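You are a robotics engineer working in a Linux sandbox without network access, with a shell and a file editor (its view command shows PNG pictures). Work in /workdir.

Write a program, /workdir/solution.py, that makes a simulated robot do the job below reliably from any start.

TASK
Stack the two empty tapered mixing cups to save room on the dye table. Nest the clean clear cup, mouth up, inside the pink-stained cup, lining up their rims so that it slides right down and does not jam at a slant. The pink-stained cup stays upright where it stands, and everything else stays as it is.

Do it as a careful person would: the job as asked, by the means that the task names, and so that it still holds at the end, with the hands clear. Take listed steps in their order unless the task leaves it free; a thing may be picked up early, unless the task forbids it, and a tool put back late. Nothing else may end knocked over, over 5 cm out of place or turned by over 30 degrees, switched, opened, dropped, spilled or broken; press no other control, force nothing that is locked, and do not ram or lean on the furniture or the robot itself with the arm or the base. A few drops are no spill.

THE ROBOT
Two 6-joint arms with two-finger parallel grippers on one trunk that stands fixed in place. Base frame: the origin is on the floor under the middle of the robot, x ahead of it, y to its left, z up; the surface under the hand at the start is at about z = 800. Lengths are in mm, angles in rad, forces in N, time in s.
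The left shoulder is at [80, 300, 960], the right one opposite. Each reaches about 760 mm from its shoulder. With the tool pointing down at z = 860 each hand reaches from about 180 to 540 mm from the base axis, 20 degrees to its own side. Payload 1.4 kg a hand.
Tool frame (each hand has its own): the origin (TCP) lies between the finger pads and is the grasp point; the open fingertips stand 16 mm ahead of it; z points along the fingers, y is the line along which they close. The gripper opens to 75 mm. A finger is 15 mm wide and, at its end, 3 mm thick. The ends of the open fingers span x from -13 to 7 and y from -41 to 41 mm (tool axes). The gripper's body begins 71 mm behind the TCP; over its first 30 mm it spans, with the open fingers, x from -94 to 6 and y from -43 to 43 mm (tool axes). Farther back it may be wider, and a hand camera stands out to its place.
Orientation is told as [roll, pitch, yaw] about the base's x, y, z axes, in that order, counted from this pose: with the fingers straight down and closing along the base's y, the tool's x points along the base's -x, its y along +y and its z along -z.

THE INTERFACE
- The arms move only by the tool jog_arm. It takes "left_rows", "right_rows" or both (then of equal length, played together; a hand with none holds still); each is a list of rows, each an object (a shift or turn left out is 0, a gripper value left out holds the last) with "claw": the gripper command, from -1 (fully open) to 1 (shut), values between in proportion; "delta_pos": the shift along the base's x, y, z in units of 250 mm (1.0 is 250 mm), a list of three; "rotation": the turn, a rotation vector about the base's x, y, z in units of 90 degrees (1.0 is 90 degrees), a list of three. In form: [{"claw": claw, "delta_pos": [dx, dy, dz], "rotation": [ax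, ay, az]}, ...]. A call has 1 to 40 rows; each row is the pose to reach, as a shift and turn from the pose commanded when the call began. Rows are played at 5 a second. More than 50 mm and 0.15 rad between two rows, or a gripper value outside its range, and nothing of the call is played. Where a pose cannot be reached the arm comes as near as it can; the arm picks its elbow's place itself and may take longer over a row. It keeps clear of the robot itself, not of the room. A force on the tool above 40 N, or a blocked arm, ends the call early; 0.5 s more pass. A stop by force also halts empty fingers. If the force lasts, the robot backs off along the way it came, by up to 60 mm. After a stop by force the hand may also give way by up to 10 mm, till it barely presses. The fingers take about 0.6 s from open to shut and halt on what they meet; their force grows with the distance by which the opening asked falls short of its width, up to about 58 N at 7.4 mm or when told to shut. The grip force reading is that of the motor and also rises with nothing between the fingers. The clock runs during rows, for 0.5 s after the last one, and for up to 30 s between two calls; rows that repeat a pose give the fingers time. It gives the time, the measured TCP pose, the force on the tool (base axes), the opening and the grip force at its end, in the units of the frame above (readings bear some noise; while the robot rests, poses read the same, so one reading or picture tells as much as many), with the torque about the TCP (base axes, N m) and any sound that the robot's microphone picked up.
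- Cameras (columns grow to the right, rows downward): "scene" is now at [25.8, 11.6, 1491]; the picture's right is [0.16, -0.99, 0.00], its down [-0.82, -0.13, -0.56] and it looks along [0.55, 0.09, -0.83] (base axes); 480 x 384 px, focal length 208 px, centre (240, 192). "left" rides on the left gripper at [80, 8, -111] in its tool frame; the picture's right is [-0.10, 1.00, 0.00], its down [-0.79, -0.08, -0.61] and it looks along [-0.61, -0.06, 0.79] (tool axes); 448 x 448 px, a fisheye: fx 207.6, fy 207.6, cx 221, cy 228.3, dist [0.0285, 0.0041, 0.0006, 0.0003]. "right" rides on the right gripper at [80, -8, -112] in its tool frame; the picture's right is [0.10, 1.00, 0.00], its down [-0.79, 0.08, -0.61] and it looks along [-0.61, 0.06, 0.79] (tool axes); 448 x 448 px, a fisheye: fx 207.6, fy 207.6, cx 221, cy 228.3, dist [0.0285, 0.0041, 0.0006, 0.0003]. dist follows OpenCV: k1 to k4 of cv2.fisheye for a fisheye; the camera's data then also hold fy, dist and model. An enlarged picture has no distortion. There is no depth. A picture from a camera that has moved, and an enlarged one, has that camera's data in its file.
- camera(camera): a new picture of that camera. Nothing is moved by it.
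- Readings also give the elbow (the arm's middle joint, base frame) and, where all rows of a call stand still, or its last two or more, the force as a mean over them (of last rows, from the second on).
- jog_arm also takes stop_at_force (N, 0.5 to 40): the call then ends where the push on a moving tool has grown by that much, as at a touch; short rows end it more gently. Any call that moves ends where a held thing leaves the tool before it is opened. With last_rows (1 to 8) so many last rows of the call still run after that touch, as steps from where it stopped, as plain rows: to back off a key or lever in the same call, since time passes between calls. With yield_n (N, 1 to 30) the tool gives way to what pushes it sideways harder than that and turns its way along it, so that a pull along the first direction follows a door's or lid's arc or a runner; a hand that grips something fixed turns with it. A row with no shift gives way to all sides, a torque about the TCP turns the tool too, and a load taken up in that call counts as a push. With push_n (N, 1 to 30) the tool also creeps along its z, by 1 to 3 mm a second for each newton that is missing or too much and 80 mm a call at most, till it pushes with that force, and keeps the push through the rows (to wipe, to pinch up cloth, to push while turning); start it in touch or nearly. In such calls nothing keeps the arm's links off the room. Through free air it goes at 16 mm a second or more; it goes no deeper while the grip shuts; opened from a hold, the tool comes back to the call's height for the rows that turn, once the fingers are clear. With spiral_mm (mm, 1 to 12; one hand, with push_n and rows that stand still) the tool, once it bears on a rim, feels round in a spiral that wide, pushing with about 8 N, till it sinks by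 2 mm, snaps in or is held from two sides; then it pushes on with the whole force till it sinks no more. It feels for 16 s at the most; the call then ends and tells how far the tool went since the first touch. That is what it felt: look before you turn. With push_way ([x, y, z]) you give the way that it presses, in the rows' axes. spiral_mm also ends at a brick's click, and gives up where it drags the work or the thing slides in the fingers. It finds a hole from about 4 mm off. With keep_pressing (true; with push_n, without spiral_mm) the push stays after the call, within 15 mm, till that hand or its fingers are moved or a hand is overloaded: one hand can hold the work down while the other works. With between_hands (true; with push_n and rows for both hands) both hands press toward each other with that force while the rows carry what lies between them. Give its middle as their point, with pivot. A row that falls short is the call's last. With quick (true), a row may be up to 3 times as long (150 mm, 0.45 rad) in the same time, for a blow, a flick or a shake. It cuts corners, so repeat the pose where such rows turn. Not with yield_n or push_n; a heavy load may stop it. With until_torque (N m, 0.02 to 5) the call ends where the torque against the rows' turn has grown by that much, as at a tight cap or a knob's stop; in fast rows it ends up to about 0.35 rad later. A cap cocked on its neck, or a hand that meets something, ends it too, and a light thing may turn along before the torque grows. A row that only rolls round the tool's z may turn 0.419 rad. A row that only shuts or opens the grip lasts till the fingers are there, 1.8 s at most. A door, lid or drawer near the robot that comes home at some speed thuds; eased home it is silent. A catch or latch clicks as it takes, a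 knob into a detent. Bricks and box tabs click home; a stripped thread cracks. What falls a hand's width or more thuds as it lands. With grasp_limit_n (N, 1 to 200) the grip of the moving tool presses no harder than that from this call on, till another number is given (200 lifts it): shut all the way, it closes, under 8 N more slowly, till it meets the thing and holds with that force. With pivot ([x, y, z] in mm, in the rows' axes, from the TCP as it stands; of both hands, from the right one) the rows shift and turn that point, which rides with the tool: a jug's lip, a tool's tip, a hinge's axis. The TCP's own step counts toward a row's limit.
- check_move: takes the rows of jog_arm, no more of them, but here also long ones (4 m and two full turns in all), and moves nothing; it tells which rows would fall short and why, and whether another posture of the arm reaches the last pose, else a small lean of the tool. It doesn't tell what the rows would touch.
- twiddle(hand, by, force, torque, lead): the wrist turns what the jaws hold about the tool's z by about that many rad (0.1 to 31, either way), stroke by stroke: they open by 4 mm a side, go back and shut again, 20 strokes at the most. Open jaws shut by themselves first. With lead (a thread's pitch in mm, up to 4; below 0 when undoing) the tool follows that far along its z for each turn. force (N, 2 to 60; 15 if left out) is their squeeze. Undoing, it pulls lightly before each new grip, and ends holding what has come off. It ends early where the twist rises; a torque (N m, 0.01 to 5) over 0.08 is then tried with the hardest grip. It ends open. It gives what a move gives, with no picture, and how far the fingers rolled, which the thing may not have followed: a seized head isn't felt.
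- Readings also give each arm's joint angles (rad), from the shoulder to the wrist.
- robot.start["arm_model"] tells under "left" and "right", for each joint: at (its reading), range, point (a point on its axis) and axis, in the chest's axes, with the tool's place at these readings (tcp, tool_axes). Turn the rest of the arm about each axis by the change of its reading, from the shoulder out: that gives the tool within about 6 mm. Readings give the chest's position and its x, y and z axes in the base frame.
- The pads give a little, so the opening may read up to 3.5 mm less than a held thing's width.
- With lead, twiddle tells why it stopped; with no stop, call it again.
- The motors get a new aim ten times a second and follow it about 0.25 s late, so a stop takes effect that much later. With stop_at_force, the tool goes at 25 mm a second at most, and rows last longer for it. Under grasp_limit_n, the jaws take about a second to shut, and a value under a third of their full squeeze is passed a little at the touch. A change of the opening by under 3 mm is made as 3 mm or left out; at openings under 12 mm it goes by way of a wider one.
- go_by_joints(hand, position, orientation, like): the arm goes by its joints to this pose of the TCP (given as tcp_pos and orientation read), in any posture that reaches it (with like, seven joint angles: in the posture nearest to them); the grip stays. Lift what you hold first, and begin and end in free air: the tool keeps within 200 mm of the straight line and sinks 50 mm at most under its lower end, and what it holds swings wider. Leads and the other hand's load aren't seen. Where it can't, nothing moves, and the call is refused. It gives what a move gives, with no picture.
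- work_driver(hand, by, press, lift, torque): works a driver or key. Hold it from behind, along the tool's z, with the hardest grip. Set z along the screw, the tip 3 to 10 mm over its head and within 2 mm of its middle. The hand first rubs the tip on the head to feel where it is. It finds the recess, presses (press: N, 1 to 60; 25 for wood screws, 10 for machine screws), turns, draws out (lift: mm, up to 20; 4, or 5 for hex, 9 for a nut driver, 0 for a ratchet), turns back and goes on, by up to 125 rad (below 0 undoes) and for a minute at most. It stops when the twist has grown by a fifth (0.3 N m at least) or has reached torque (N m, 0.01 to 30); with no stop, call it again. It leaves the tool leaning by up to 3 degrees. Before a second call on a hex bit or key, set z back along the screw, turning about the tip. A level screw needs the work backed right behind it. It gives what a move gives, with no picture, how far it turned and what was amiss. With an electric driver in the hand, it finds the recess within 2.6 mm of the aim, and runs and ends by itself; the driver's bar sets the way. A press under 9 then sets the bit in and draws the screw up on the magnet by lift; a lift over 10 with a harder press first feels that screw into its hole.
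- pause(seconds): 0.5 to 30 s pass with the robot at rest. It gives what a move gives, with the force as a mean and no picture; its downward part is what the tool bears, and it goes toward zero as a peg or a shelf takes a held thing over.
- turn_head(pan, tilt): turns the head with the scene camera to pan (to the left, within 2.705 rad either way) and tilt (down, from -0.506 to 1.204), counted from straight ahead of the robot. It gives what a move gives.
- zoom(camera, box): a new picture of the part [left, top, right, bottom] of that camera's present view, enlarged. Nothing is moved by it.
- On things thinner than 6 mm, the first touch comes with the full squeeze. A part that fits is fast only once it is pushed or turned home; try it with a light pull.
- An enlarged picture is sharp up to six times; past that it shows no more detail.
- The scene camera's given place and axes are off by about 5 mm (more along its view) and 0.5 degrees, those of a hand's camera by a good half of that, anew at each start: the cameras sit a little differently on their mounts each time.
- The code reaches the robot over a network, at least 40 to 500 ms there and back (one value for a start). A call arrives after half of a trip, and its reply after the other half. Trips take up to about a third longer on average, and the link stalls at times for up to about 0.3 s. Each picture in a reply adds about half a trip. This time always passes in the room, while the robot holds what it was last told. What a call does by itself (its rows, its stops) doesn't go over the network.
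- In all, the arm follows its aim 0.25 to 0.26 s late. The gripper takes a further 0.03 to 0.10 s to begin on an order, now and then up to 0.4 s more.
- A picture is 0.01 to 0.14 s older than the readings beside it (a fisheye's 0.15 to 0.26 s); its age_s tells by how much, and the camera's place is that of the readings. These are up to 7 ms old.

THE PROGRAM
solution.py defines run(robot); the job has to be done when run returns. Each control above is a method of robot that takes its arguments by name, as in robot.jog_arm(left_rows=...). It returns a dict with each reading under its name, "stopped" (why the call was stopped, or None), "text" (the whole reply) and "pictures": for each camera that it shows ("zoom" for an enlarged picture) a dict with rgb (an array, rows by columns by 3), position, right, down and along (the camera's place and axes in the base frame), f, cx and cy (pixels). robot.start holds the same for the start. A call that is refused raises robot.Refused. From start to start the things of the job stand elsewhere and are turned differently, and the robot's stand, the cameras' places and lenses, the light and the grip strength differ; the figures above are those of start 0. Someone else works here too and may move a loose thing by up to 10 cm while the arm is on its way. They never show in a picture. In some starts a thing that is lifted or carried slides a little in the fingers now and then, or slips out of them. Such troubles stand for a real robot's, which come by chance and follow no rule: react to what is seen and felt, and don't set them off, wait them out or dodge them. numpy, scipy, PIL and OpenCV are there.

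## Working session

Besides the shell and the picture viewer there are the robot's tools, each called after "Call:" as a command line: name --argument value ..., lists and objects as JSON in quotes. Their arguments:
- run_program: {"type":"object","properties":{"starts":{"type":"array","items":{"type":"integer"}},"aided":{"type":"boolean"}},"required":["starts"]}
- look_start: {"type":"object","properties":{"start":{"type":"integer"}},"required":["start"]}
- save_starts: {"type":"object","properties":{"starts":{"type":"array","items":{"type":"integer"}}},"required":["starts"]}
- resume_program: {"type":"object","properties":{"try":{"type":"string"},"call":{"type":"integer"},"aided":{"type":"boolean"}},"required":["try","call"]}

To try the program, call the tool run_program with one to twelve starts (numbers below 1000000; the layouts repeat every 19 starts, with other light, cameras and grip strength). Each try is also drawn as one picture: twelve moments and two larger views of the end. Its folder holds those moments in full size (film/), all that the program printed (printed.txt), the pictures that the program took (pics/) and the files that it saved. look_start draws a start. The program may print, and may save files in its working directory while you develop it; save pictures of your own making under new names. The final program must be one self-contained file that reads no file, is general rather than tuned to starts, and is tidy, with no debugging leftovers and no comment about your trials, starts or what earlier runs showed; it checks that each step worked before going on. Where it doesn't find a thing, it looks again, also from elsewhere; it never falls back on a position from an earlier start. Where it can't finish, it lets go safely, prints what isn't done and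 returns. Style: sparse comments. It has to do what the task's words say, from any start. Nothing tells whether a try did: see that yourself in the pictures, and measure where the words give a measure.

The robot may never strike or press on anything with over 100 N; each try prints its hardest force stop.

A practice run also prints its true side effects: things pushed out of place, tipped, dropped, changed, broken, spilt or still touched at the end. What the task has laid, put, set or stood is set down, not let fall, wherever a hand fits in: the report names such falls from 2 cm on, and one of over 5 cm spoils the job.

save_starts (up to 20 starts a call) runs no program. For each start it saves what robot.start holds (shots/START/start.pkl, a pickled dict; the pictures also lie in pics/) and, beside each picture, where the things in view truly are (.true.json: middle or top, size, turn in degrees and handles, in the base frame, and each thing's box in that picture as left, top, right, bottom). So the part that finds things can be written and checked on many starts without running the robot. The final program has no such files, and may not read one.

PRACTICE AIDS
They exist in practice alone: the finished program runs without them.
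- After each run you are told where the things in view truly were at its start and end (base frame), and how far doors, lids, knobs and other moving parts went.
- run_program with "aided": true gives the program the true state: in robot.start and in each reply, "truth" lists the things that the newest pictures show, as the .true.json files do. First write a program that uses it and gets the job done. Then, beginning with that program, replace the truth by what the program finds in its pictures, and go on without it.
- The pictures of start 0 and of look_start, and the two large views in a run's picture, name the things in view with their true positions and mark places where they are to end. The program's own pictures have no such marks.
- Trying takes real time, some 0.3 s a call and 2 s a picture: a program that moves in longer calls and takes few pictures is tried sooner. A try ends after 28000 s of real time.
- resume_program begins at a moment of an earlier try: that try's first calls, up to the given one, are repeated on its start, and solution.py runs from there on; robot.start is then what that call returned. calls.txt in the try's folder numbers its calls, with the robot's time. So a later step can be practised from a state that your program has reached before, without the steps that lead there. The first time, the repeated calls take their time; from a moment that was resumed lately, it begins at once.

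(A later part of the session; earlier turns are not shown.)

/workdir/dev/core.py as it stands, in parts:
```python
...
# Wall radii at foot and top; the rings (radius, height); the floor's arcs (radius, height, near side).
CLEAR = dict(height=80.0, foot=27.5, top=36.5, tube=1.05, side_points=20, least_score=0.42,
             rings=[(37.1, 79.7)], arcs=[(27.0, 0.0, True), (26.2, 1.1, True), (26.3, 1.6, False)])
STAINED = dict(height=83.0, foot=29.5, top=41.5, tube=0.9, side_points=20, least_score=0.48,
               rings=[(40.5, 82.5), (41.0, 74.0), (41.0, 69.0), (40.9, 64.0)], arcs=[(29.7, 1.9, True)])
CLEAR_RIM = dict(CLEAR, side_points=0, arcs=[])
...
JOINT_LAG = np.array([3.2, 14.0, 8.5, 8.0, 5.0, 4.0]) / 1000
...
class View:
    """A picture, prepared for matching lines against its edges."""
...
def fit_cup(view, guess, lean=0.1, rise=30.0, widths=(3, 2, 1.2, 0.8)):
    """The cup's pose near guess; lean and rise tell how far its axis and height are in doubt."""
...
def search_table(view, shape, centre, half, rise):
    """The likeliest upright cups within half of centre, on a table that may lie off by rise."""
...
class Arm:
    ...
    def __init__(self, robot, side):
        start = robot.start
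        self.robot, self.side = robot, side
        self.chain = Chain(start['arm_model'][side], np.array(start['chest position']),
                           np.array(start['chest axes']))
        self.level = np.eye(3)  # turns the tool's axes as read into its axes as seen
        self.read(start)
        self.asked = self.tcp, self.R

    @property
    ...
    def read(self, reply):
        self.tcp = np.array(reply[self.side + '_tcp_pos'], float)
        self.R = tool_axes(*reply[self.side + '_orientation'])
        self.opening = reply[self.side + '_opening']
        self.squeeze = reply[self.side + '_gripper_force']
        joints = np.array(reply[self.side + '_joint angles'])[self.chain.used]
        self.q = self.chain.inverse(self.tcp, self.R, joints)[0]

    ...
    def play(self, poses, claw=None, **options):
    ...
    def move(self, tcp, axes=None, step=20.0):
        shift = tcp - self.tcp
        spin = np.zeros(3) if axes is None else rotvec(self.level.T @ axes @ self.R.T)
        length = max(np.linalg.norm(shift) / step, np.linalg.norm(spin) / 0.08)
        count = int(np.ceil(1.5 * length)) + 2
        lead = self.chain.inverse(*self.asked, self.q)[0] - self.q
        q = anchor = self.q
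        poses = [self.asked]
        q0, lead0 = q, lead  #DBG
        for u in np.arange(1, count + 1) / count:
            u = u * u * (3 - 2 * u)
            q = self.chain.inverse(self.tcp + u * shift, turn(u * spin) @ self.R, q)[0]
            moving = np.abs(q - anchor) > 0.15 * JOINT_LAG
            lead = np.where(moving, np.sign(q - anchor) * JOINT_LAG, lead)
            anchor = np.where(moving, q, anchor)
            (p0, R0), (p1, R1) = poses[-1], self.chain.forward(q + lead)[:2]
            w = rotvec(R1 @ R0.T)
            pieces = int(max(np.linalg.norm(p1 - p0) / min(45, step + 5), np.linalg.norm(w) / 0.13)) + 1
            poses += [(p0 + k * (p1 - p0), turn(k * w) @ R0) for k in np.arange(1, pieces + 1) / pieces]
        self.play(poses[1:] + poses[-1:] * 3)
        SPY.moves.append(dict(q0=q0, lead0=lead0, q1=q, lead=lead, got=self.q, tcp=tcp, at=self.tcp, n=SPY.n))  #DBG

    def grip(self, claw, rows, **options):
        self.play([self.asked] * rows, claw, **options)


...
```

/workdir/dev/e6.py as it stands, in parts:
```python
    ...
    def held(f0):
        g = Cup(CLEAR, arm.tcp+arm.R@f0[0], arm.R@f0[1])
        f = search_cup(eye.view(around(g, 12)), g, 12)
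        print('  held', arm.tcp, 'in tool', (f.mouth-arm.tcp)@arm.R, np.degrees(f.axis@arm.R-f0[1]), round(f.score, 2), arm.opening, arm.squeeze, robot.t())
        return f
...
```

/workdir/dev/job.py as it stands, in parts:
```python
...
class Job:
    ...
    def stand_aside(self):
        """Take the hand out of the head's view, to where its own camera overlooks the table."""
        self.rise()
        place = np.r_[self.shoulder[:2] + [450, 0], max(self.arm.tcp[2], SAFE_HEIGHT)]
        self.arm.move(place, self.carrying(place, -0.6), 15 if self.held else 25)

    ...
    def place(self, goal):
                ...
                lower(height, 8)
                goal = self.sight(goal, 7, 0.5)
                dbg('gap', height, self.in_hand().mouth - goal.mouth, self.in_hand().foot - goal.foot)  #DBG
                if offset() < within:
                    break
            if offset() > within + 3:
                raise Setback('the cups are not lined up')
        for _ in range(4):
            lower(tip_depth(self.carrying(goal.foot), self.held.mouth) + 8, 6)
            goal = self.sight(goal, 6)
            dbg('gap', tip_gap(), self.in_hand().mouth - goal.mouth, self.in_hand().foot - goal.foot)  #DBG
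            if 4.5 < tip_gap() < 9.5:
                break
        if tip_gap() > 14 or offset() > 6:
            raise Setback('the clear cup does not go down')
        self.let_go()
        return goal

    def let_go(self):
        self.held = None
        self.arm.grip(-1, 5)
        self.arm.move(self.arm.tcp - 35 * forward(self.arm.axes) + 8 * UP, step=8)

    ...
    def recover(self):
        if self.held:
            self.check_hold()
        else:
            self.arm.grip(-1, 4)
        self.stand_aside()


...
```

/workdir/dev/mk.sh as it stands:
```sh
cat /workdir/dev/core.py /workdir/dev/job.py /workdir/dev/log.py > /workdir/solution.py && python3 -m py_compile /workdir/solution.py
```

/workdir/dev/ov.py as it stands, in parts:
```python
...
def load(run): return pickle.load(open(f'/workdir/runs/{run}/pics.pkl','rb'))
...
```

Call:
run_program --starts '[30,2,3,4,5,7,8,9,10,11,13,16]' --aided true

```text
start 30: the program ran to its end; ended at 102 s after 49 calls; force stops 0; side effects: none; picture: runs/016_start30/film.png
truly, at the start (base frame, mm): clear mixing cup middle [452.0, -99.0, 840.0], turned -11.0 degrees; stained mixing cup middle [599.0, 36.0, 841.0], turned 73.0 degrees; jar lid middle [351.0, -300.0, 888.0], turned -90.0 degrees; lemon yellow dye jar middle [351.0, -300.0, 846.0], turned -90.0 degrees; jar lid middle [399.0, -367.0, 888.0], turned -90.0 degrees; white cotton square middle [414.0, 232.0, 801.0], its own corners [[280.0, 353.0, 802.0], [288.0, 116.0, 801.0], [531.0, 119.0, 801.0], [524.0, 356.0, 802.0]], 100% lying open; turquoise dye jar middle [399.0, -367.0, 846.0], turned -90.0 degrees; round dye tub middle [396.0, -501.0, 846.0], turned -80.0 degrees; pink cloth bundle middle [396.0, -502.0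, 834.0]; jar lid middle [377.0, -218.0, 888.0], turned -90.0 degrees; fuchsia dye jar middle [377.0, -218.0, 846.0], turned -90.0 degrees; fuchsia dye bottle middle [506.0, -336.0, 885.0], turned -90.0 degrees; nozzle cap middle [506.0, -336.0, 982.0], turned -90.0 degrees; yellow dye bottle middle [502.0, -267.0, 885.0], turned -90.0 degrees; nozzle cap middle [502.0, -267.0, 982.0], turned -90.0 degrees; red nozzle tip middle [502.0, -267.0, 1003.0], turned -90.0 degrees
truly, at the end (base frame, mm): clear mixing cup middle [598.0, 36.0, 849.0], turned 12.0 degrees; stained mixing cup middle [598.0, 37.0, 841.0], turned 73.0 degrees; jar lid middle [351.0, -300.0, 888.0], turned -90.0 degrees; lemon yellow dye jar middle [351.0, -300.0, 846.0], turned -90.0 degrees; jar lid middle [399.0, -367.0, 888.0], turned -90.0 degrees; turquoise dye jar middle [399.0, -367.0, 846.0], turned -90.0 degrees; round dye tub middle [396.0, -501.0, 846.0], turned -80.0 degrees; pink cloth bundle middle [396.0, -502.0, 834.0]; jar lid middle [377.0, -218.0, 888.0], turned -90.0 degrees; fuchsia dye jar middle [377.0, -218.0, 846.0], turned -90.0 degrees; white cotton square middle [414.0, 232.0, 801.0], its own corners [[280.0, 353.0, 802.0], [288.0, 116.0, 801.0], [531.0, 119.0, 801.0], [524.0, 356.0, 802.0]], 100% lying open; fuchsia dye bottle middle [506.0, -336.0, 885.0], turned -90.0 degrees; nozzle cap middle [506.0, -336.0, 982.0], turned -90.0 degrees; yellow dye bottle middle [502.0, -267.0, 885.0], turned -90.0 degrees; nozzle cap middle [502.0, -267.0, 982.0], turned -90.0 degrees; red nozzle tip middle [502.0, -267.0, 1003.0], turned -90.0 degrees
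The clear cup is nested in the pink-stained cup.

start 2: the program ran to its end; ended at 88 s after 45 calls; force stops 0; side effects: none; picture: runs/016_start2/film.png
truly, at the start (base frame, mm): clear mixing cup middle [570.0, -144.0, 840.0], turned -173.0 degrees; stained mixing cup middle [598.0, -18.0, 841.0], turned -92.0 degrees; jar lid middle [401.0, -300.0, 888.0], turned -90.0 degrees; lemon yellow dye jar middle [401.0, -300.0, 846.0], turned -90.0 degrees; white cotton square middle [464.0, 232.0, 801.0], its own corners [[330.0, 353.0, 802.0], [338.0, 116.0, 801.0], [581.0, 119.0, 801.0], [574.0, 356.0, 802.0]], 100% lying open; jar lid middle [427.0, -218.0, 888.0], turned -90.0 degrees; fuchsia dye jar middle [427.0, -218.0, 846.0], turned -90.0 degrees; turquoise dye jar middle [449.0, -367.0, 846.0], turned -90.0 degrees; yellow dye bottle middle [552.0, -267.0, 885.0], turned -90.0 degrees; round dye tub middle [446.0, -501.0, 846.0], turned -80.0 degrees; pink cloth bundle middle [446.0, -502.0, 834.0]; fuchsia dye bottle middle [556.0, -336.0, 885.0], turned -90.0 degrees; nozzle cap middle [552.0, -267.0, 982.0], turned -90.0 degrees; nozzle cap middle [556.0, -336.0, 982.0], turned -90.0 degrees; turquoise dye bottle middle [610.0, -295.0, 885.0], turned -90.0 degrees; nozzle cap middle [610.0, -295.0, 982.0], turned -90.0 degrees
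truly, at the end (base frame, mm): clear mixing cup middle [595.0, -18.0, 849.0], turned -172.0 degrees; stained mixing cup middle [595.0, -18.0, 841.0], turned -94.0 degrees; jar lid middle [401.0, -300.0, 888.0], turned -90.0 degrees; lemon yellow dye jar middle [401.0, -300.0, 846.0], turned -90.0 degrees; jar lid middle [427.0, -218.0, 888.0], turned -90.0 degrees; fuchsia dye jar middle [427.0, -218.0, 846.0], turned -90.0 degrees; turquoise dye jar middle [449.0, -367.0, 846.0], turned -90.0 degrees; white cotton square middle [464.0, 232.0, 801.0], its own corners [[330.0, 353.0, 802.0], [338.0, 116.0, 801.0], [581.0, 119.0, 801.0], [574.0, 356.0, 802.0]], 100% lying open; yellow dye bottle middle [552.0, -267.0, 885.0], turned -90.0 degrees; round dye tub middle [446.0, -501.0, 846.0], turned -80.0 degrees; pink cloth bundle middle [446.0, -502.0, 834.0]; fuchsia dye bottle middle [556.0, -336.0, 885.0], turned -90.0 degrees; nozzle cap middle [552.0, -267.0, 982.0], turned -90.0 degrees; nozzle cap middle [556.0, -336.0, 982.0], turned -90.0 degrees; turquoise dye bottle middle [610.0, -295.0, 885.0], turned -90.0 degrees; nozzle cap middle [610.0, -295.0, 982.0], turned -90.0 degrees
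The clear cup is nested in the pink-stained cup.

start 3: the simulator could not run this start; take another

start 4: the simulator could not run this start; take another

start 5: the program ran to its end; ended at 98 s after 45 calls; force stops 0; side effects: none; picture: runs/016_start5/film.png
truly, at the start (base frame, mm): clear mixing cup middle [526.0, -10.0, 840.0], turned -26.0 degrees; stained mixing cup middle [648.0, 51.0, 841.0], turned 53.0 degrees; jar lid middle [499.0, -267.0, 888.0], turned -90.0 degrees; turquoise dye jar middle [499.0, -267.0, 846.0], turned -90.0 degrees; jar lid middle [451.0, -200.0, 888.0], turned -90.0 degrees; lemon yellow dye jar middle [451.0, -200.0, 846.0], turned -90.0 degrees; round dye tub middle [496.0, -401.0, 846.0], turned -80.0 degrees; white cotton square middle [514.0, 332.0, 801.0], its own corners [[380.0, 453.0, 802.0], [388.0, 216.0, 801.0], [631.0, 219.0, 801.0], [624.0, 456.0, 802.0]], 100% lying open; pink cloth bundle middle [496.0, -402.0, 834.0]; jar lid middle [477.0, -118.0, 888.0], turned -90.0 degrees; fuchsia dye jar middle [477.0, -118.0, 846.0], turned -90.0 degrees; fuchsia dye bottle middle [606.0, -236.0, 885.0], turned -90.0 degrees; nozzle cap middle [606.0, -236.0, 982.0], turned -90.0 degrees; yellow dye bottle middle [602.0, -167.0, 885.0], turned -90.0 degrees; nozzle cap middle [602.0, -167.0, 982.0], turned -90.0 degrees; red nozzle tip middle [602.0, -167.0, 1003.0], turned -90.0 degrees
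truly, at the end (base frame, mm): clear mixing cup middle [648.0, 51.0, 848.0], turned -24.0 degrees; stained mixing cup middle [648.0, 51.0, 841.0], turned 53.0 degrees; jar lid middle [499.0, -267.0, 888.0], turned -90.0 degrees; turquoise dye jar middle [499.0, -267.0, 846.0], turned -90.0 degrees; jar lid middle [451.0, -200.0, 888.0], turned -90.0 degrees; lemon yellow dye jar middle [451.0, -200.0, 846.0], turned -90.0 degrees; round dye tub middle [496.0, -401.0, 846.0], turned -80.0 degrees; pink cloth bundle middle [496.0, -402.0, 834.0]; white cotton square middle [514.0, 332.0, 801.0], its own corners [[380.0, 453.0, 802.0], [388.0, 216.0, 801.0], [631.0, 219.0, 801.0], [624.0, 456.0, 802.0]], 100% lying open; jar lid middle [477.0, -118.0, 888.0], turned -90.0 degrees; fuchsia dye jar middle [477.0, -118.0, 846.0], turned -90.0 degrees; fuchsia dye bottle middle [606.0, -236.0, 885.0], turned -90.0 degrees; nozzle cap middle [606.0, -236.0, 982.0], turned -90.0 degrees; yellow dye bottle middle [602.0, -167.0, 885.0], turned -90.0 degrees; nozzle cap middle [602.0, -167.0, 982.0], turned -90.0 degrees; red nozzle tip middle [602.0, -167.0, 1003.0], turned -90.0 degrees
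The clear cup is nested in the pink-stained cup.

start 7: the program ran to its end; ended at 87 s after 43 calls; force stops 0; side effects: none; picture: runs/016_start7/film.png
truly, at the start (base frame, mm): clear mixing cup middle [519.0, -117.0, 840.0], turned -91.0 degrees; stained mixing cup middle [638.0, -15.0, 841.0], turned 47.0 degrees; jar lid middle [401.0, -300.0, 888.0], turned -90.0 degrees; lemon yellow dye jar middle [401.0, -300.0, 846.0], turned -90.0 degrees; white cotton square middle [464.0, 232.0, 801.0], its own corners [[330.0, 353.0, 802.0], [338.0, 116.0, 801.0], [581.0, 119.0, 801.0], [574.0, 356.0, 802.0]], 100% lying open; jar lid middle [427.0, -218.0, 888.0], turned -90.0 degrees; fuchsia dye jar middle [427.0, -218.0, 846.0], turned -90.0 degrees; jar lid middle [449.0, -367.0, 888.0], turned -90.0 degrees; turquoise dye jar middle [449.0, -367.0, 846.0], turned -90.0 degrees; round dye tub middle [446.0, -501.0, 846.0], turned -80.0 degrees; yellow dye bottle middle [552.0, -267.0, 885.0], turned -90.0 degrees; pink cloth bundle middle [446.0, -502.0, 834.0]; fuchsia dye bottle middle [556.0, -336.0, 885.0], turned -90.0 degrees; nozzle cap middle [552.0, -267.0, 982.0], turned -90.0 degrees; nozzle cap middle [556.0, -336.0, 982.0], turned -90.0 degrees; turquoise dye bottle middle [610.0, -295.0, 885.0], turned -90.0 degrees
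truly, at the end (base frame, mm): clear mixing cup middle [635.0, -14.0, 849.0], turned -76.0 degrees; stained mixing cup middle [635.0, -14.0, 841.0], turned 47.0 degrees; jar lid middle [401.0, -300.0, 888.0], turned -90.0 degrees; lemon yellow dye jar middle [401.0, -300.0, 846.0], turned -90.0 degrees; jar lid middle [427.0, -218.0, 888.0], turned -90.0 degrees; fuchsia dye jar middle [427.0, -218.0, 846.0], turned -90.0 degrees; jar lid middle [449.0, -367.0, 888.0], turned -90.0 degrees; turquoise dye jar middle [449.0, -367.0, 846.0], turned -90.0 degrees; white cotton square middle [464.0, 232.0, 801.0], its own corners [[330.0, 353.0, 802.0], [338.0, 116.0, 801.0], [581.0, 119.0, 801.0], [574.0, 356.0, 802.0]], 100% lying open; yellow dye bottle middle [552.0, -267.0, 885.0], turned -90.0 degrees; round dye tub middle [446.0, -501.0, 846.0], turned -80.0 degrees; pink cloth bundle middle [446.0, -502.0, 834.0]; fuchsia dye bottle middle [556.0, -336.0, 885.0], turned -90.0 degrees; nozzle cap middle [552.0, -267.0, 982.0], turned -90.0 degrees; nozzle cap middle [556.0, -336.0, 982.0], turned -90.0 degrees; turquoise dye bottle middle [610.0, -295.0, 885.0], turned -90.0 degrees
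The clear cup is nested in the pink-stained cup.

start 8: the simulator could not run this start; take another

start 9: the program ran to its end; ended at 88 s after 45 calls; force stops 0; side effects: none; picture: runs/016_start9/film.png
truly, at the start (base frame, mm): clear mixing cup middle [470.0, 1.0, 840.0], turned 71.0 degrees; stained mixing cup middle [593.0, 48.0, 841.0], turned -81.0 degrees; white cotton square middle [464.0, 332.0, 801.0], its own corners [[330.0, 453.0, 802.0], [338.0, 216.0, 801.0], [581.0, 219.0, 801.0], [574.0, 456.0, 802.0]], 100% lying open; jar lid middle [401.0, -200.0, 888.0], turned -90.0 degrees; lemon yellow dye jar middle [401.0, -200.0, 846.0], turned -90.0 degrees; jar lid middle [449.0, -267.0, 888.0], turned -90.0 degrees; turquoise dye jar middle [449.0, -267.0, 846.0], turned -90.0 degrees; round dye tub middle [446.0, -401.0, 846.0], turned -80.0 degrees; pink cloth bundle middle [446.0, -402.0, 834.0]; jar lid middle [427.0, -118.0, 888.0], turned -90.0 degrees; fuchsia dye jar middle [427.0, -118.0, 846.0], turned -90.0 degrees; fuchsia dye bottle middle [556.0, -236.0, 885.0], turned -90.0 degrees; nozzle cap middle [556.0, -236.0, 982.0], turned -90.0 degrees; yellow dye bottle middle [552.0, -167.0, 885.0], turned -90.0 degrees; nozzle cap middle [552.0, -167.0, 982.0], turned -90.0 degrees; red nozzle tip middle [552.0, -167.0, 1003.0], turned -90.0 degrees
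truly, at the end (base frame, mm): clear mixing cup middle [591.0, 48.0, 848.0], turned 83.0 degrees; stained mixing cup middle [591.0, 48.0, 841.0], turned -83.0 degrees; jar lid middle [401.0, -200.0, 888.0], turned -90.0 degrees; lemon yellow dye jar middle [401.0, -200.0, 846.0], turned -90.0 degrees; jar lid middle [449.0, -267.0, 888.0], turned -90.0 degrees; turquoise dye jar middle [449.0, -267.0, 846.0], turned -90.0 degrees; round dye tub middle [446.0, -401.0, 846.0], turned -80.0 degrees; pink cloth bundle middle [446.0, -402.0, 834.0]; white cotton square middle [464.0, 332.0, 801.0], its own corners [[330.0, 453.0, 802.0], [338.0, 216.0, 801.0], [581.0, 219.0, 801.0], [574.0, 456.0, 802.0]], 100% lying open; jar lid middle [427.0, -118.0, 888.0], turned -90.0 degrees; fuchsia dye jar middle [427.0, -118.0, 846.0], turned -90.0 degrees; fuchsia dye bottle middle [556.0, -236.0, 885.0], turned -90.0 degrees; nozzle cap middle [556.0, -236.0, 982.0], turned -90.0 degrees; yellow dye bottle middle [552.0, -167.0, 885.0], turned -90.0 degrees; nozzle cap middle [552.0, -167.0, 982.0], turned -90.0 degrees; red nozzle tip middle [552.0, -167.0, 1003.0], turned -90.0 degrees
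The clear cup is nested in the pink-stained cup.

start 10: the program ran to its end; ended at 94 s after 43 calls; force stops 0; side effects: none; picture: runs/016_start10/film.png
truly, at the start (base frame, mm): clear mixing cup middle [500.0, -62.0, 840.0], turned 172.0 degrees; stained mixing cup middle [622.0, 96.0, 841.0], turned -72.0 degrees; jar lid middle [401.0, -250.0, 888.0], turned -90.0 degrees; white cotton square middle [464.0, 282.0, 801.0], its own corners [[330.0, 403.0, 802.0], [338.0, 166.0, 801.0], [581.0, 169.0, 801.0], [574.0, 406.0, 802.0]], 100% lying open; lemon yellow dye jar middle [401.0, -250.0, 846.0], turned -90.0 degrees; jar lid middle [449.0, -317.0, 888.0], turned -90.0 degrees; turquoise dye jar middle [449.0, -317.0, 846.0], turned -90.0 degrees; jar lid middle [427.0, -168.0, 888.0], turned -90.0 degrees; fuchsia dye jar middle [427.0, -168.0, 846.0], turned -90.0 degrees; round dye tub middle [446.0, -451.0, 846.0], turned -80.0 degrees; pink cloth bundle middle [446.0, -452.0, 834.0]; fuchsia dye bottle middle [556.0, -286.0, 885.0], turned -90.0 degrees; yellow dye bottle middle [552.0, -217.0, 885.0], turned -90.0 degrees; nozzle cap middle [556.0, -286.0, 982.0], turned -90.0 degrees; nozzle cap middle [552.0, -217.0, 982.0], turned -90.0 degrees; red nozzle tip middle [552.0, -217.0, 1003.0], turned -90.0 degrees
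truly, at the end (base frame, mm): clear mixing cup middle [620.0, 97.0, 850.0], turned -168.0 degrees; stained mixing cup middle [620.0, 97.0, 841.0], turned -71.0 degrees; jar lid middle [401.0, -250.0, 888.0], turned -90.0 degrees; lemon yellow dye jar middle [401.0, -250.0, 846.0], turned -90.0 degrees; jar lid middle [449.0, -317.0, 888.0], turned -90.0 degrees; turquoise dye jar middle [449.0, -317.0, 846.0], turned -90.0 degrees; white cotton square middle [464.0, 282.0, 801.0], its own corners [[330.0, 403.0, 802.0], [338.0, 166.0, 801.0], [581.0, 169.0, 801.0], [574.0, 406.0, 802.0]], 100% lying open; jar lid middle [427.0, -168.0, 888.0], turned -90.0 degrees; fuchsia dye jar middle [427.0, -168.0, 846.0], turned -90.0 degrees; round dye tub middle [446.0, -451.0, 846.0], turned -80.0 degrees; pink cloth bundle middle [446.0, -452.0, 834.0]; fuchsia dye bottle middle [556.0, -286.0, 885.0], turned -90.0 degrees; yellow dye bottle middle [552.0, -217.0, 885.0], turned -90.0 degrees; nozzle cap middle [556.0, -286.0, 982.0], turned -90.0 degrees; nozzle cap middle [552.0, -217.0, 982.0], turned -90.0 degrees; red nozzle tip middle [552.0, -217.0, 1003.0], turned -90.0 degrees
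The clear cup is nested in the pink-stained cup.

start 11: the program ran to its end; ended at 100 s after 48 calls; force stops 0; side effects: none; picture: runs/016_start11/film.png
truly, at the start (base frame, mm): clear mixing cup middle [452.0, -99.0, 840.0], turned -11.0 degrees; stained mixing cup middle [599.0, 36.0, 841.0], turned 73.0 degrees; jar lid middle [351.0, -300.0, 888.0], turned -90.0 degrees; lemon yellow dye jar middle [351.0, -300.0, 846.0], turned -90.0 degrees; jar lid middle [399.0, -367.0, 888.0], turned -90.0 degrees; white cotton square middle [414.0, 232.0, 801.0], its own corners [[280.0, 353.0, 802.0], [288.0, 116.0, 801.0], [531.0, 119.0, 801.0], [524.0, 356.0, 802.0]], 100% lying open; turquoise dye jar middle [399.0, -367.0, 846.0], turned -90.0 degrees; round dye tub middle [396.0, -501.0, 846.0], turned -80.0 degrees; pink cloth bundle middle [396.0, -502.0, 834.0]; jar lid middle [377.0, -218.0, 888.0], turned -90.0 degrees; fuchsia dye jar middle [377.0, -218.0, 846.0], turned -90.0 degrees; fuchsia dye bottle middle [506.0, -336.0, 885.0], turned -90.0 degrees; nozzle cap middle [506.0, -336.0, 982.0], turned -90.0 degrees; yellow dye bottle middle [502.0, -267.0, 885.0], turned -90.0 degrees; nozzle cap middle [502.0, -267.0, 982.0], turned -90.0 degrees; red nozzle tip middle [502.0, -267.0, 1003.0], turned -90.0 degrees
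truly, at the end (base frame, mm): clear mixing cup middle [596.0, 38.0, 849.0], turned -3.0 degrees; stained mixing cup middle [596.0, 38.0, 841.0], turned 75.0 degrees; jar lid middle [351.0, -300.0, 888.0], turned -90.0 degrees; lemon yellow dye jar middle [351.0, -300.0, 846.0], turned -90.0 degrees; jar lid middle [399.0, -367.0, 888.0], turned -90.0 degrees; turquoise dye jar middle [399.0, -367.0, 846.0], turned -90.0 degrees; round dye tub middle [396.0, -501.0, 846.0], turned -80.0 degrees; pink cloth bundle middle [396.0, -502.0, 834.0]; jar lid middle [377.0, -218.0, 888.0], turned -90.0 degrees; fuchsia dye jar middle [377.0, -218.0, 846.0], turned -90.0 degrees; white cotton square middle [414.0, 232.0, 801.0], its own corners [[280.0, 353.0, 802.0], [288.0, 116.0, 801.0], [531.0, 119.0, 801.0], [524.0, 356.0, 802.0]], 100% lying open; fuchsia dye bottle middle [506.0, -336.0, 885.0], turned -90.0 degrees; nozzle cap middle [506.0, -336.0, 982.0], turned -90.0 degrees; yellow dye bottle middle [502.0, -267.0, 885.0], turned -90.0 degrees; nozzle cap middle [502.0, -267.0, 982.0], turned -90.0 degrees; red nozzle tip middle [502.0, -267.0, 1003.0], turned -90.0 degrees
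The clear cup is nested in the pink-stained cup.

start 13: the simulator could not run this start; take another

start 16: the simulator could not run this start; take another
```

```bash
cd /workdir; for s in 30 2 5 7 9 10 11; do echo == $s; grep -E "SETBACK|STOP" runs/016_start$s/log.txt; grep -E "held|gap|inside" runs/016_start$s/log.txt | awk '!/held/ || NR==1' | cut -c1-170; done
cat > dev/lag.py <<'EOF'
import pickle,glob,sys,numpy as np
np.set_printoptions(precision=1, suppress=True, linewidth=220)
for run in sys.argv[1:]:
    M=pickle.load(open(f'/workdir/runs/{run}/moves.pkl','rb')); print(run)
    for m in M:
        print('%2d'%m['n'],'dq',np.round(1000*(m['q1']-m['q0'])).astype(int),'lead',np.round(1000*(m['q1']+m['lead']-m['got'])).astype(int),'miss',np.round(1000*(m['got']-m['q1'])).astype(int), m['at']-m['tcp'])
EOF
python3 dev/lag.py 016_start30 016_start2 016_start11
```

```text
== 30
17 held [ 445.6 -104.6  888.7] tool [-5.4 -0.1  5.3] lean [-0.2 -0.3] [ -0.4 -25.4] 0.62 71.30 8.60 [c [452, -99, 840] t0] [s [599, 36, 841] t0]
27 gap 92 [ 0.8  5.  87.7] [-0.7  3.8 90.7] [c [599, 42, 931] t2] [s [599, 36, 841] t0]
30 gap 92 [-0.9  1.8 87.7] [-2.7  0.6 90.7] [c [597, 39, 931] t2] [s [599, 36, 841] t0]
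33 gap 48 [-0.8  1.5 44.1] [-2.6  1.7 47.1] [c [597, 39, 887] t2] [s [599, 36, 841] t0]
36 gap 48 [-1.6 -0.4 44.2] [-3.3 -1.  47.2] [c [596, 36, 887] t2] [s [599, 36, 841] t0]
39 gap 48 [-0.4 -0.9 46.2] [-1.6 -1.3 49.1] [c [597, 36, 889] t1] [s [599, 36, 841] t0]
42 gap 5.61 [ 0.4  0.9 22.3] [-1.1  0.8 25.3] [c [597, 38, 865] t1] [s [599, 36, 841] t0]
47 inside (array([ 0.6, -0.9,  5.6]), array([-1.3, -1. ]), 0.8) [c [598, 36, 849] t0] [s [598, 37, 841] t0]
== 2
19 held [ 571.5 -146.6  884.8] tool [-2.8 -0.4  7.2] lean [-0.2 -0.9] [ -0.5 -25. ] 0.62 71.30 7.90 [c [572, -151, 840] t0] [s [598, -18, 841] t0]
29 gap 92 [-1.   3.6 89.7] [-2.3  3.1 92.7] [c [596, -13, 933] t1] [s [598, -18, 841] t0]
32 gap 48 [-1.1  1.9 47. ] [-2.8  1.6 50. ] [c [595, -15, 890] t1] [s [598, -18, 841] t0]
35 gap 48 [-1.3 -0.3 46.7] [-2.7 -0.5 49.7] [c [595, -17, 890] t1] [s [598, -18, 841] t0]
38 gap 4.83 [ 0.7 -1.3 17.9] [-0.9 -1.6 20.9] [c [593, -18, 861] t1] [s [595, -18, 841] t0]
43 inside (array([ 1. , -0.2,  5.5]), array([-0.7, -0.2]), 0.8) [c [595, -18, 849] t0] [s [595, -18, 841] t0]
== 5
19 held [523.8 -11.9 882.4] tool [-6.1  0.2  5.8] lean [ 0.9 -0.3] [ -0.2 -25.5] 0.66 71.50 8.70 [c [528, -13, 840] t0] [s [648, 51, 841] t0]
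29 gap 92 [-2.2  0.1 88. ] [-1.9 -0.1 91. ] [c [643, 52, 931] t0] [s [648, 51, 841] t0]
32 gap 48 [-0.9  1.5 44.5] [-0.4  2.6 47.5] [c [645, 54, 887] t1] [s [648, 51, 841] t0]
35 gap 48 [ 0.3  0.6 46.1] [ 1.2  0.8 49. ] [c [646, 52, 889] t0] [s [648, 51, 841] t0]
38 gap 5.46 [-0.1  0.1 22.1] [ 0.   0.2 25.1] [c [645, 52, 865] t0] [s [648, 51, 842] t0]
43 inside (array([ 1.6, -0.4,  4. ]), array([0.3, 0.1]), 0.81) [c [648, 51, 848] t0] [s [648, 51, 841] t0]
== 7
17 held [ 514.5 -118.1  892. ] tool [-4.4 -0.1  5.2] lean [0.4 0.4] [  0.2 -25.6] 0.66 69.90 7.70 [c [520, -117, 840] t0] [s [638, -15, 841] t0]
27 gap 92 [-0.5  0.7 89. ] [-1.4  1.4 92. ] [c [636, -14, 932] t1] [s [638, -15, 841] t0]
30 gap 48 [-1.5  1.4 45.4] [-2.6  2.  48.4] [c [635, -13, 888] t1] [s [638, -15, 841] t0]
33 gap 48 [ 1.   0.1 47.1] [ 0.5  0.8 50.1] [c [638, -14, 890] t1] [s [638, -15, 841] t0]
36 gap 5.52 [ 0.5 -0.5 20.8] [-0.4 -0.1 23.8] [c [634, -14, 864] t1] [s [636, -14, 841] t0]
41 inside (array([ 0.1, -0.2,  5.8]), array([-0.5,  0.3]), 0.83) [c [635, -14, 849] t0] [s [635, -14, 841] t0]
== 9
19 held [467.2   1.7 877.4] tool [-5.2 -0.3  5.5] lean [0.2 0. ] [ -0.1 -25.7] 0.61 69.00 9.60 [c [469, 0, 840] t0] [s [593, 48, 841] t0]
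29 gap 92 [-0.   4.1 86.5] [-0.8  4.5 89.5] [c [591, 53, 930] t1] [s [593, 48, 841] t0]
32 gap 92 [ 0.6  0.  90.2] [ 0.9 -0.3 93.2] [c [592, 49, 933] t0] [s [593, 48, 841] t0]
35 gap 48 [-1.3 -0.9 47.2] [-2.1 -0.4 50.2] [c [589, 48, 890] t1] [s [593, 48, 841] t0]
38 gap 5.97 [ 0.3 -0.3 21.7] [-0.4 -0.1 24.7] [c [589, 49, 865] t1] [s [591, 48, 841] t0]
43 inside (array([ 1.6, -0.9,  4. ]), array([-0.4, -0. ]), 0.79) [c [591, 48, 848] t0] [s [591, 48, 841] t0]
== 10
17 held [484.2 -70.7 898. ] tool [-5.4  0.2  6. ] lean [ 0.1 -0.3] [ -0.1 -25.8] 0.65 71.50 7.30 [c [501, -62, 840] t0] [s [622, 96, 841] t0]
27 gap 92 [ 0.1  5.1 86.6] [-2.   4.7 89.6] [c [621, 102, 930] t2] [s [622, 96, 841] t0]
30 gap 92 [-2.   0.6 89.3] [-4.3  0.3 92.3] [c [619, 98, 932] t2] [s [622, 96, 841] t0]
33 gap 48 [-1.   0.6 46.6] [-2.8 -0.4 49.6] [c [619, 97, 890] t1] [s [622, 96, 841] t0]
36 gap 5.20 [ 0.8  0.2 21. ] [-0.9 -0.3 24. ] [c [618, 98, 864] t1] [s [620, 97, 841] t0]
41 inside (array([0.7, 0.1, 6.4]), array([-1.4,  0.2]), 0.83) [c [620, 97, 850] t1] [s [620, 97, 841] t0]
== 11
19 held [ 448.4 -106.3  890.6] tool [-4.1 -0.1  5.6] lean [ 0.4 -0.9] [ -0.5 -25.3] 0.59 70.90 9.80 [c [454, -101, 840] t0] [s [599, 36, 841] t0]
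29 gap 92 [-0.7  6.2 87.5] [ 0.7  4.5 90.5] [c [597, 43, 931] t1] [s [599, 36, 841] t0]
32 gap 92 [-0.6  0.2 89.8] [-2.7  2.5 92.9] [c [596, 39, 933] t2] [s [599, 36, 841] t0]
35 gap 48 [-3.6  0.6 42.9] [-4.  -0.3 45.9] [c [594, 37, 886] t1] [s [599, 36, 841] t0]
38 gap 48 [-0.7 -0.2 45. ] [-0.8  0.5 48. ] [c [596, 38, 888] t1] [s [598, 37, 841] t0]
41 gap 5.86 [ 0.9 -0.9 21.2] [-0.5 -1.3 24.2] [c [594, 38, 864] t1] [s [596, 38, 841] t0]
46 inside (array([ 0.3, -0.5,  4.6]), array([-1.3, -0.1]), 0.74) [c [596, 38, 849] t1] [s [596, 38, 841] t0]
016_start30
 6 dq [   0  -40 -304  344    0    0] lead [  1 -13  -1   0   0   3] miss [-1 -1 -8  8  0 -3] [-0.3  0.3  2.2]
 7 dq [  770  -151   749 -1707    -6     7] lead [ 4  8  1 -2  1 -3] miss [-1  6  7 -6  4 -1] [-0.1  1.6 -4.6]
10 dq [  48  159   48 -254   48   -3] lead [ 4 11  4 -6  2 -3] miss [ 0  3  4 -2  3 -1] [-0.2  1.4 -2.3]
12 dq [  7  49 -89  31   7  -3] lead [  6  11 -10   7  10  -4] miss [-3  3  1  1 -5  0] [ 0.   1.  -2.1]
14 dq [   2   60 -107   40    3   -4] lead [  3  14 -14  12   5  -3] miss [ 1  0  6 -4  0 -1] [-0.9  0.7 -1.5]
18 dq [  0 -56 -30  86   0   0] lead [  2 -17 -17  18   2  -2] miss [  1   3   8 -10   3  -2] [-0.7  0.9 -3. ]
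20 dq [   0 -143 -177  320    0    0] lead [  4 -17  -7   1   6   0] miss [-2  3 -2  7 -2 -3] [ 0.3  0.9 -2.1]
22 dq [-390  136 -181   26  -56    5] lead [ -5  14 -15   2  -5   3] miss [2 0 6 6 0 1] [-2.4 -0.3 -4.1]
25 dq [ 23  44 -50  47   2   3] lead [  3  11 -12   6   1   5] miss [ 0  3  3  2  4 -1] [-0.6  1.  -3.4]
28 dq [ 10   1 -17  14   6  -8] lead [  5   9 -15   7   6  -6] miss [-2  1  7  1 -1  2] [-0.9  1.5 -3.8]
31 dq [   5   51   87 -142    7   -9] lead [  2  10   8 -15   1   0] miss [ 1  4  1  7  4 -4] [-1.   0.8 -3.8]
34 dq [ 0 -4  0 -9 -3  4] lead [  3 -16   6 -11  -3   0] miss [ 0  2  2  3 -2  4] [-1.2 -0.2 -2.7]
37 dq [-1 -3 -6  1  1 -3] lead [  0 -15 -15  -3   6  -1] miss [-3  1  6 -9 -1 -3] [ 0.7  1.8 -1.6]
40 dq [ -2  33  40 -75   0   2] lead [-6 12  3 -6 -3  5] miss [ 2  2  6 -2  9 -1] [-1.   0.7 -3.2]
44 dq [   1 -132  182  -49    1    0] lead [  1 -14   2  -3  -1   2] miss [ 3  0  6 -5 -2  0] [-1.7 -1.2 -1.9]
45 dq [ -1 -71  -6  23   1 -15] lead [ -1 -12  -9   8   3  -3] miss [-2 -2  1  0  2 -1] [0.6 1.5 0.9]
48 dq [  0 -31 -45  76   0   0] lead [ -1 -15 -13  14   2  -3] miss [ 0  1  4 -6  2 -1] [-0.1  0.2 -1.2]
49 dq [-678 -290  320  130 -727 -416] lead [ -5  -9 -16  19  -6  -9] miss [  2  -5   7 -11   1   5] [-0.3 -0.8  1. ]
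016_start2
 6 dq [   0  -39 -301  340    0    0] lead [  2 -13  -9   8   0   0] miss [-2 -1  1  0  0  0] [-0.3  0.8  0.2]
 7 dq [  719   271   106 -1486     9     0] lead [  1  12 -10  -7  -9  -7] miss [ 2  2  2 -1  4  3] [-0.6 -0.3 -1.4]
10 dq [  15  117   51 -189   18  -13] lead [ 4 14  2 -8  7 -9] miss [-1  0  6  0 -2  5] [-1.4  0.9 -2.7]
12 dq [   3   75 -148   68    7  -12] lead [  2  13 -12  13   4  -4] miss [ 1  1  4 -5  1  0] [-0.6 -0.2 -1.2]
14 dq [  -4   93 -182   89   -3   -5] lead [ -2  17 -15  11  -7  -5] miss [-2 -3  6 -3  2  1] [ 0.3  1.4 -0.3]
16 dq [ -2  32 -60  29  -4  -4] lead [ -5  18 -14  10  -9  -6] miss [ 1 -4  6 -2  4  2] [-0.8  0.3  0.3]
20 dq [  0 -33 -40  73   0   0] lead [ -2 -16 -23  14  -4  -4] miss [-2  2 15 -6 -1 -2] [-0.9  2.5 -7.1]
22 dq [   0  -52 -258  310    0    0] lead [ -1  -7 -26  16  -1  -2] miss [-2 -7 17 -8 -3 -5] [-0.3  1.6 -1.8]
24 dq [-197 -290  509 -242  -22   12] lead [ -1 -17  10 -20  -1   3] miss [-3  3 -2 12 -4  1] [-0.6  1.3 -3.4]
27 dq [  6  27  -3 -20  10  -5] lead [  3  13 -16  -9   7  -4] miss [ 0  1  7  1 -2  0] [-1.5  0.5 -3.8]
30 dq [   4   57   78 -137    0   -2] lead [ 3 16  1 -8  0 -5] miss [ 1 -2  8  0  5  1] [-1.3  1.2 -1.9]
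33 dq [ 1  4 -5 -6 -2 -4] lead [  2  12 -10  -6  -6  -4] miss [ 1  2  2 -2  1  0] [-0.4 -0.4 -1.5]
36 dq [ -2  42  41 -87  -2   0] lead [-3 12  0 -3 -5 -2] miss [ 0  2  9 -5  0 -4] [-1.1  1.1 -3.9]
40 dq [   0 -134  194  -60    0    0] lead [ -1 -16   4  -5  -3  -2] miss [-2  2  5 -3 -2 -1] [-0.5  1.  -2.5]
41 dq [  5 -60 -64 113  11  -4] lead [  2 -14 -16  16   6  -2] miss [ 1  0  8 -8 -1 -2] [-1.2 -0.4 -2.1]
44 dq [  0 -38 -64 102   0   0] lead [  3 -12 -18  16   7  -1] miss [-1 -2 10 -8  1 -2] [-0.5  1.  -1.7]
45 dq [-746 -365  438   80 -714 -423] lead [-1  6 -4  6 -6 -4] miss [-2  8 -4  2  1  0] [ 0.9  1.2 -1.9]
016_start11
 6 dq [   0  -40 -302  341    0    0] lead [  0 -15   0  -2   2   2] miss [ 0  1 -9 10 -2 -2] [-0.5 -0.3  2.1]
 7 dq [  783  -183   785 -1700     3    10] lead [  6  11   8 -16   4  -8] miss [-3  3  1  8  1  4] [ 0.  2. -3.]
10 dq [  29  195   13 -262   35  -17] lead [  7  11  -2 -22  11  -6] miss [-4  3 -6 14 -6  2] [ 0.6  0.9 -2. ]
12 dq [  9  53 -84  14  13  -8] lead [  3  14 -10   5   4  -7] miss [1 0 1 3 1 3] [-0.7  0.4 -1.2]
14 dq [  -4   64 -108   39   -6   -4] lead [-1  9 -6  5 -2 -6] miss [-2  5 -2  3 -3  2] [ 0.4  0.3 -2.2]
16 dq [  0   7 -16   3   1  -3] lead [ 0 10 -7  9  2 -6] miss [-3  4 -1 -1  3  2] [ 1.7  1.4 -1.4]
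20 dq [  0 -53 -33  86   0   0] lead [  2 -15 -12   7   4  -2] miss [-3  1  3  1 -2 -1] [ 0.1  1.6 -2.2]
22 dq [   0 -133 -176  308    0    0] lead [  2 -16  -7   2   8  -1] miss [-2  2 -1  6 -5  0] [-0.3  0.5 -2.1]
24 dq [-377   70  -72  -34  -43   15] lead [-4  9 -3 -5 -4  3] miss [ 1  5 -6 13 -1  1] [-0.7 -0.5 -3.2]
27 dq [ 21  61 -37 -22  19 -17] lead [  6  13 -13 -14   5  -8] miss [-3  1  4  6  0  4] [-0.8  2.2 -3.7]
30 dq [ 10  16 -63  71   3  -7] lead [  5  12 -12   4   6  -1] miss [-2  2  3  4 -1 -3] [-0.5  1.4 -3.2]
33 dq [  -5   46  134 -218  -13   12] lead [-2 11  1 -9 -5  5] miss [-1  3  8  1  0 -1] [-1.7  1.4 -5.5]
36 dq [  1   4 -28  24   7  -8] lead [  3  12 -16  11  11  -5] miss [ 0  2  7 -3 -6  1] [-1.6 -0.2 -3.5]
39 dq [ -4  38  39 -84  -8   8] lead [ -2  13   9 -22  -4   4] miss [-1  1 -1 14 -1  0] [-1.4  1.2 -2.8]
43 dq [   0 -130  176  -46    0    0] lead [ -3 -15  10 -14  -6   3] miss [ 1  1 -2  6  1  0] [-0.6 -0.2 -0.8]
44 dq [  5 -65 -49 100  13 -14] lead [  5 -14  -6   4  11  -4] miss [-2  0 -2  4 -6  0] [-0.1 -0.2  0.1]
47 dq [  0 -30 -44  75   0   0] lead [  6 -17 -11  14  14  -3] miss [-2  3  2 -6 -5 -1] [ 0.5  0.2 -1.3]
48 dq [-679 -278  305  126 -716 -413] lead [ -6  15 -12  13 -12 -10] miss [ 3 -1  3 -5  7  6] [ 0.1 -0.5 -0.4]
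```

```bash
cd /workdir; sed -n 1,12p runs/016_start2/log.txt | cut -c1-200; cat > dev/t4.py <<'EOF'
import sys,glob,pickle
exec(open('/workdir/dev/ov.py').read().split("if __name__")[0])
Z={'clear':[],'stained':[]}
for run in sorted(glob.glob('/workdir/runs/01[346]_*')):
    try: D=pickle.load(open(run+'/pics.pkl','rb'))
    except Exception: continue
    for d in [d for d in D if d['tag']=='head'][:2]:
        v=View(d['pic']); g=d['guess']['foot']
        name,t=min(d['truth'].items(), key=lambda kv: np.linalg.norm(np.array(kv[1]['centre'][:2])-g[:2]))
        s=CLEAR if name=='clear' else STAINED
        c=search_table(v,s,g,15,0)[0]
        for _ in range(3): c=fit_cup(v,c,0.02,50)
        true=np.array(t['centre'],float)
        Z[name].append(np.linalg.norm(c.middle-v.eye)/np.linalg.norm(true-v.eye))
for k,z in Z.items(): print(k,np.round(100*(np.array(z)-1),1),np.median(z))
EOF
python3 dev/t4.py
```

```text
4 cand [602.5 -13.8 798.1] 0.66 stained 0.71 clear 0.52 [c [570, -144, 840] t0] [s [598, -18, 841] t0]
5 cand [ 573.9 -139.3  798.3] 0.79 stained 0.30 clear 0.74 [c [570, -144, 840] t0] [s [598, -18, 841] t0]
5 pitch 64.00 [ 0.8 -0.6 -0. ] [c [570, -144, 840] t0] [s [598, -18, 841] t0]
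8 calib 0.91 [-2.   3.1  0.2] [c [570, -144, 840] t0] [s [598, -18, 841] t0]
9 sight clear mouth [ 573.  -147.   883.6] off [-0.5 -7.   5. ] lean [-2.1 -0.6] tool [23.8 -5.1 74.5] 0.64 [c [570, -144, 840] t0] [s [598, -18, 841] t0]
11 sight clear mouth [ 571.8 -149.1  883.1] off [ 0.2 -2.1  0.5] lean [-0.3 -1.1] tool [-25.1  -0.6  43.4] 0.67 [c [570, -144, 840] t0] [s [598, -18, 841] t0]
13 sight clear mouth [ 572.4 -148.5  883.7] off [0.6 0.5 0.6] lean [-0.2 -0.8] tool [-14.2   1.7  25.8] 0.63 [c [570, -144, 840] t0] [s [598, -18, 841] t0]
15 sight clear mouth [ 577.8 -150.8  883.8] off [ 5.3 -2.2  0. ] lean [-0.2 -0.9] tool [-6.   0.9 11.8] 0.58 [c [573, -150, 840] t0] [s [598, -18, 841] t0]
17 sight clear mouth [ 577.5 -151.2  884.1] off [-0.3 -0.4  0.3] lean [-0.2 -0.6] tool [-3.2  0.   7. ] 0.57 [c [573, -150, 840] t0] [s [598, -18, 841] t0]
19 held [ 571.5 -146.6  884.8] tool [-2.8 -0.4  7.2] lean [-0.2 -0.9] [ -0.5 -25. ] 0.62 71.30 7.90 [c [572, -151, 840] t0] [s [598, -18, 841] t0]
21 held [ 569.7 -144.   903.5] tool [-2.8 -0.3  7.1] lean [ 0.2 -1.1] [ -0.4 -25.1] 0.62 71.30 7.60 [c [570, -148, 858] t1] [s [598, -18, 841] t0]
23 held [ 569.  -142.4  991.2] tool [-3.  -0.5  7.2] lean [ 0.2 -1.4] [ -0.5 -25. ] 0.60 71.30 7.60 [c [569, -147, 946] t1] [s [598, -18, 841] t0]
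clear [ 0.3 -0.5  0.6 -1.3  0.4 -0.7  0.2  0.2  0.2  0.1 -0.8 -0.7  0.3  0.1 -0.4 -1.   1.7] 1.0013976716080901
stained [ 0.4 -0.3  0.1 -0.7  0.7 -0.   0.3  0.6  0.   0.6 -0.5 -0.4  0.3  0.6 -0.6 -0.8  1.9] 1.0011294178582941
```

```bash
cd /workdir; python3 - <<'EOF'
c=open('dev/core.py').read()
c=c.replace("""        self.read(start)
        self.asked = self.tcp, self.R
""","""        self.sag = np.zeros(6)  # how far the joints tend to rest off their aim
        self.read(start)
        self.asked = self.tcp, self.R
""")
c=c.replace("lead = np.where(moving, np.sign(q - anchor) * JOINT_LAG, lead)","lead = np.where(moving, np.sign(q - anchor) * JOINT_LAG - self.sag, lead)")
c=c.replace("""        self.play(poses[1:] + poses[-1:] * 3)
""","""        self.play(poses[1:] + poses[-1:] * 3)
        self.sag = np.clip(self.sag + 0.3 * (self.q - q), -JOINT_LAG, JOINT_LAG)
""")
c=c.replace("""CLEAR = dict(height=80.0, foot=27.5, top=36.5, tube=1.05, side_points=20, least_score=0.42,
             rings=[(37.1, 79.7)], arcs=[(27.0, 0.0, True), (26.2, 1.1, True), (26.3, 1.6, False)])
STAINED = dict(height=83.0, foot=29.5, top=41.5, tube=0.9, side_points=20, least_score=0.48,
               rings=[(40.5, 82.5), (41.0, 74.0), (41.0, 69.0), (40.9, 64.0)], arcs=[(29.7, 1.9, True)])""",
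"""CLEAR = dict(height=79.6, foot=27.35, top=36.3, tube=1.05, side_points=20, least_score=0.42,
             rings=[(36.9, 79.3)], arcs=[(26.85, 0.0, True), (26.05, 1.1, True), (26.15, 1.6, False)])
STAINED = dict(height=83.4, foot=29.65, top=41.7, tube=0.9, side_points=20, least_score=0.48,
               rings=[(40.7, 82.9), (41.2, 74.4), (41.2, 69.35), (41.1, 64.3)], arcs=[(29.85, 1.9, True)])""")
open('dev/core.py','w').write(c)
j=open('dev/job.py').read()
j=j.replace("""        else:
            self.arm.grip(-1, 4)
        self.stand_aside()""","""        else:
            self.let_go()
        self.stand_aside()""")
j=j.replace("self.held.mouth) + 8, 6)","self.held.mouth) + 7, 6)")
open('dev/job.py','w').write(j)
EOF
sh dev/mk.sh; python3 -c "
print([n for n in range(31,120) if n%19 not in (3,4,8,13,16)])"
```

```text
[31, 33, 34, 36, 37, 38, 39, 40, 43, 44, 45, 47, 48, 49, 50, 52, 53, 55, 56, 57, 58, 59, 62, 63, 64, 66, 67, 68, 69, 71, 72, 74, 75, 76, 77, 78, 81, 82, 83, 85, 86, 87, 88, 90, 91, 93, 94, 95, 96, 97, 100, 101, 102, 104, 105, 106, 107, 109, 110, 112, 113, 114, 115, 116, 119]
```

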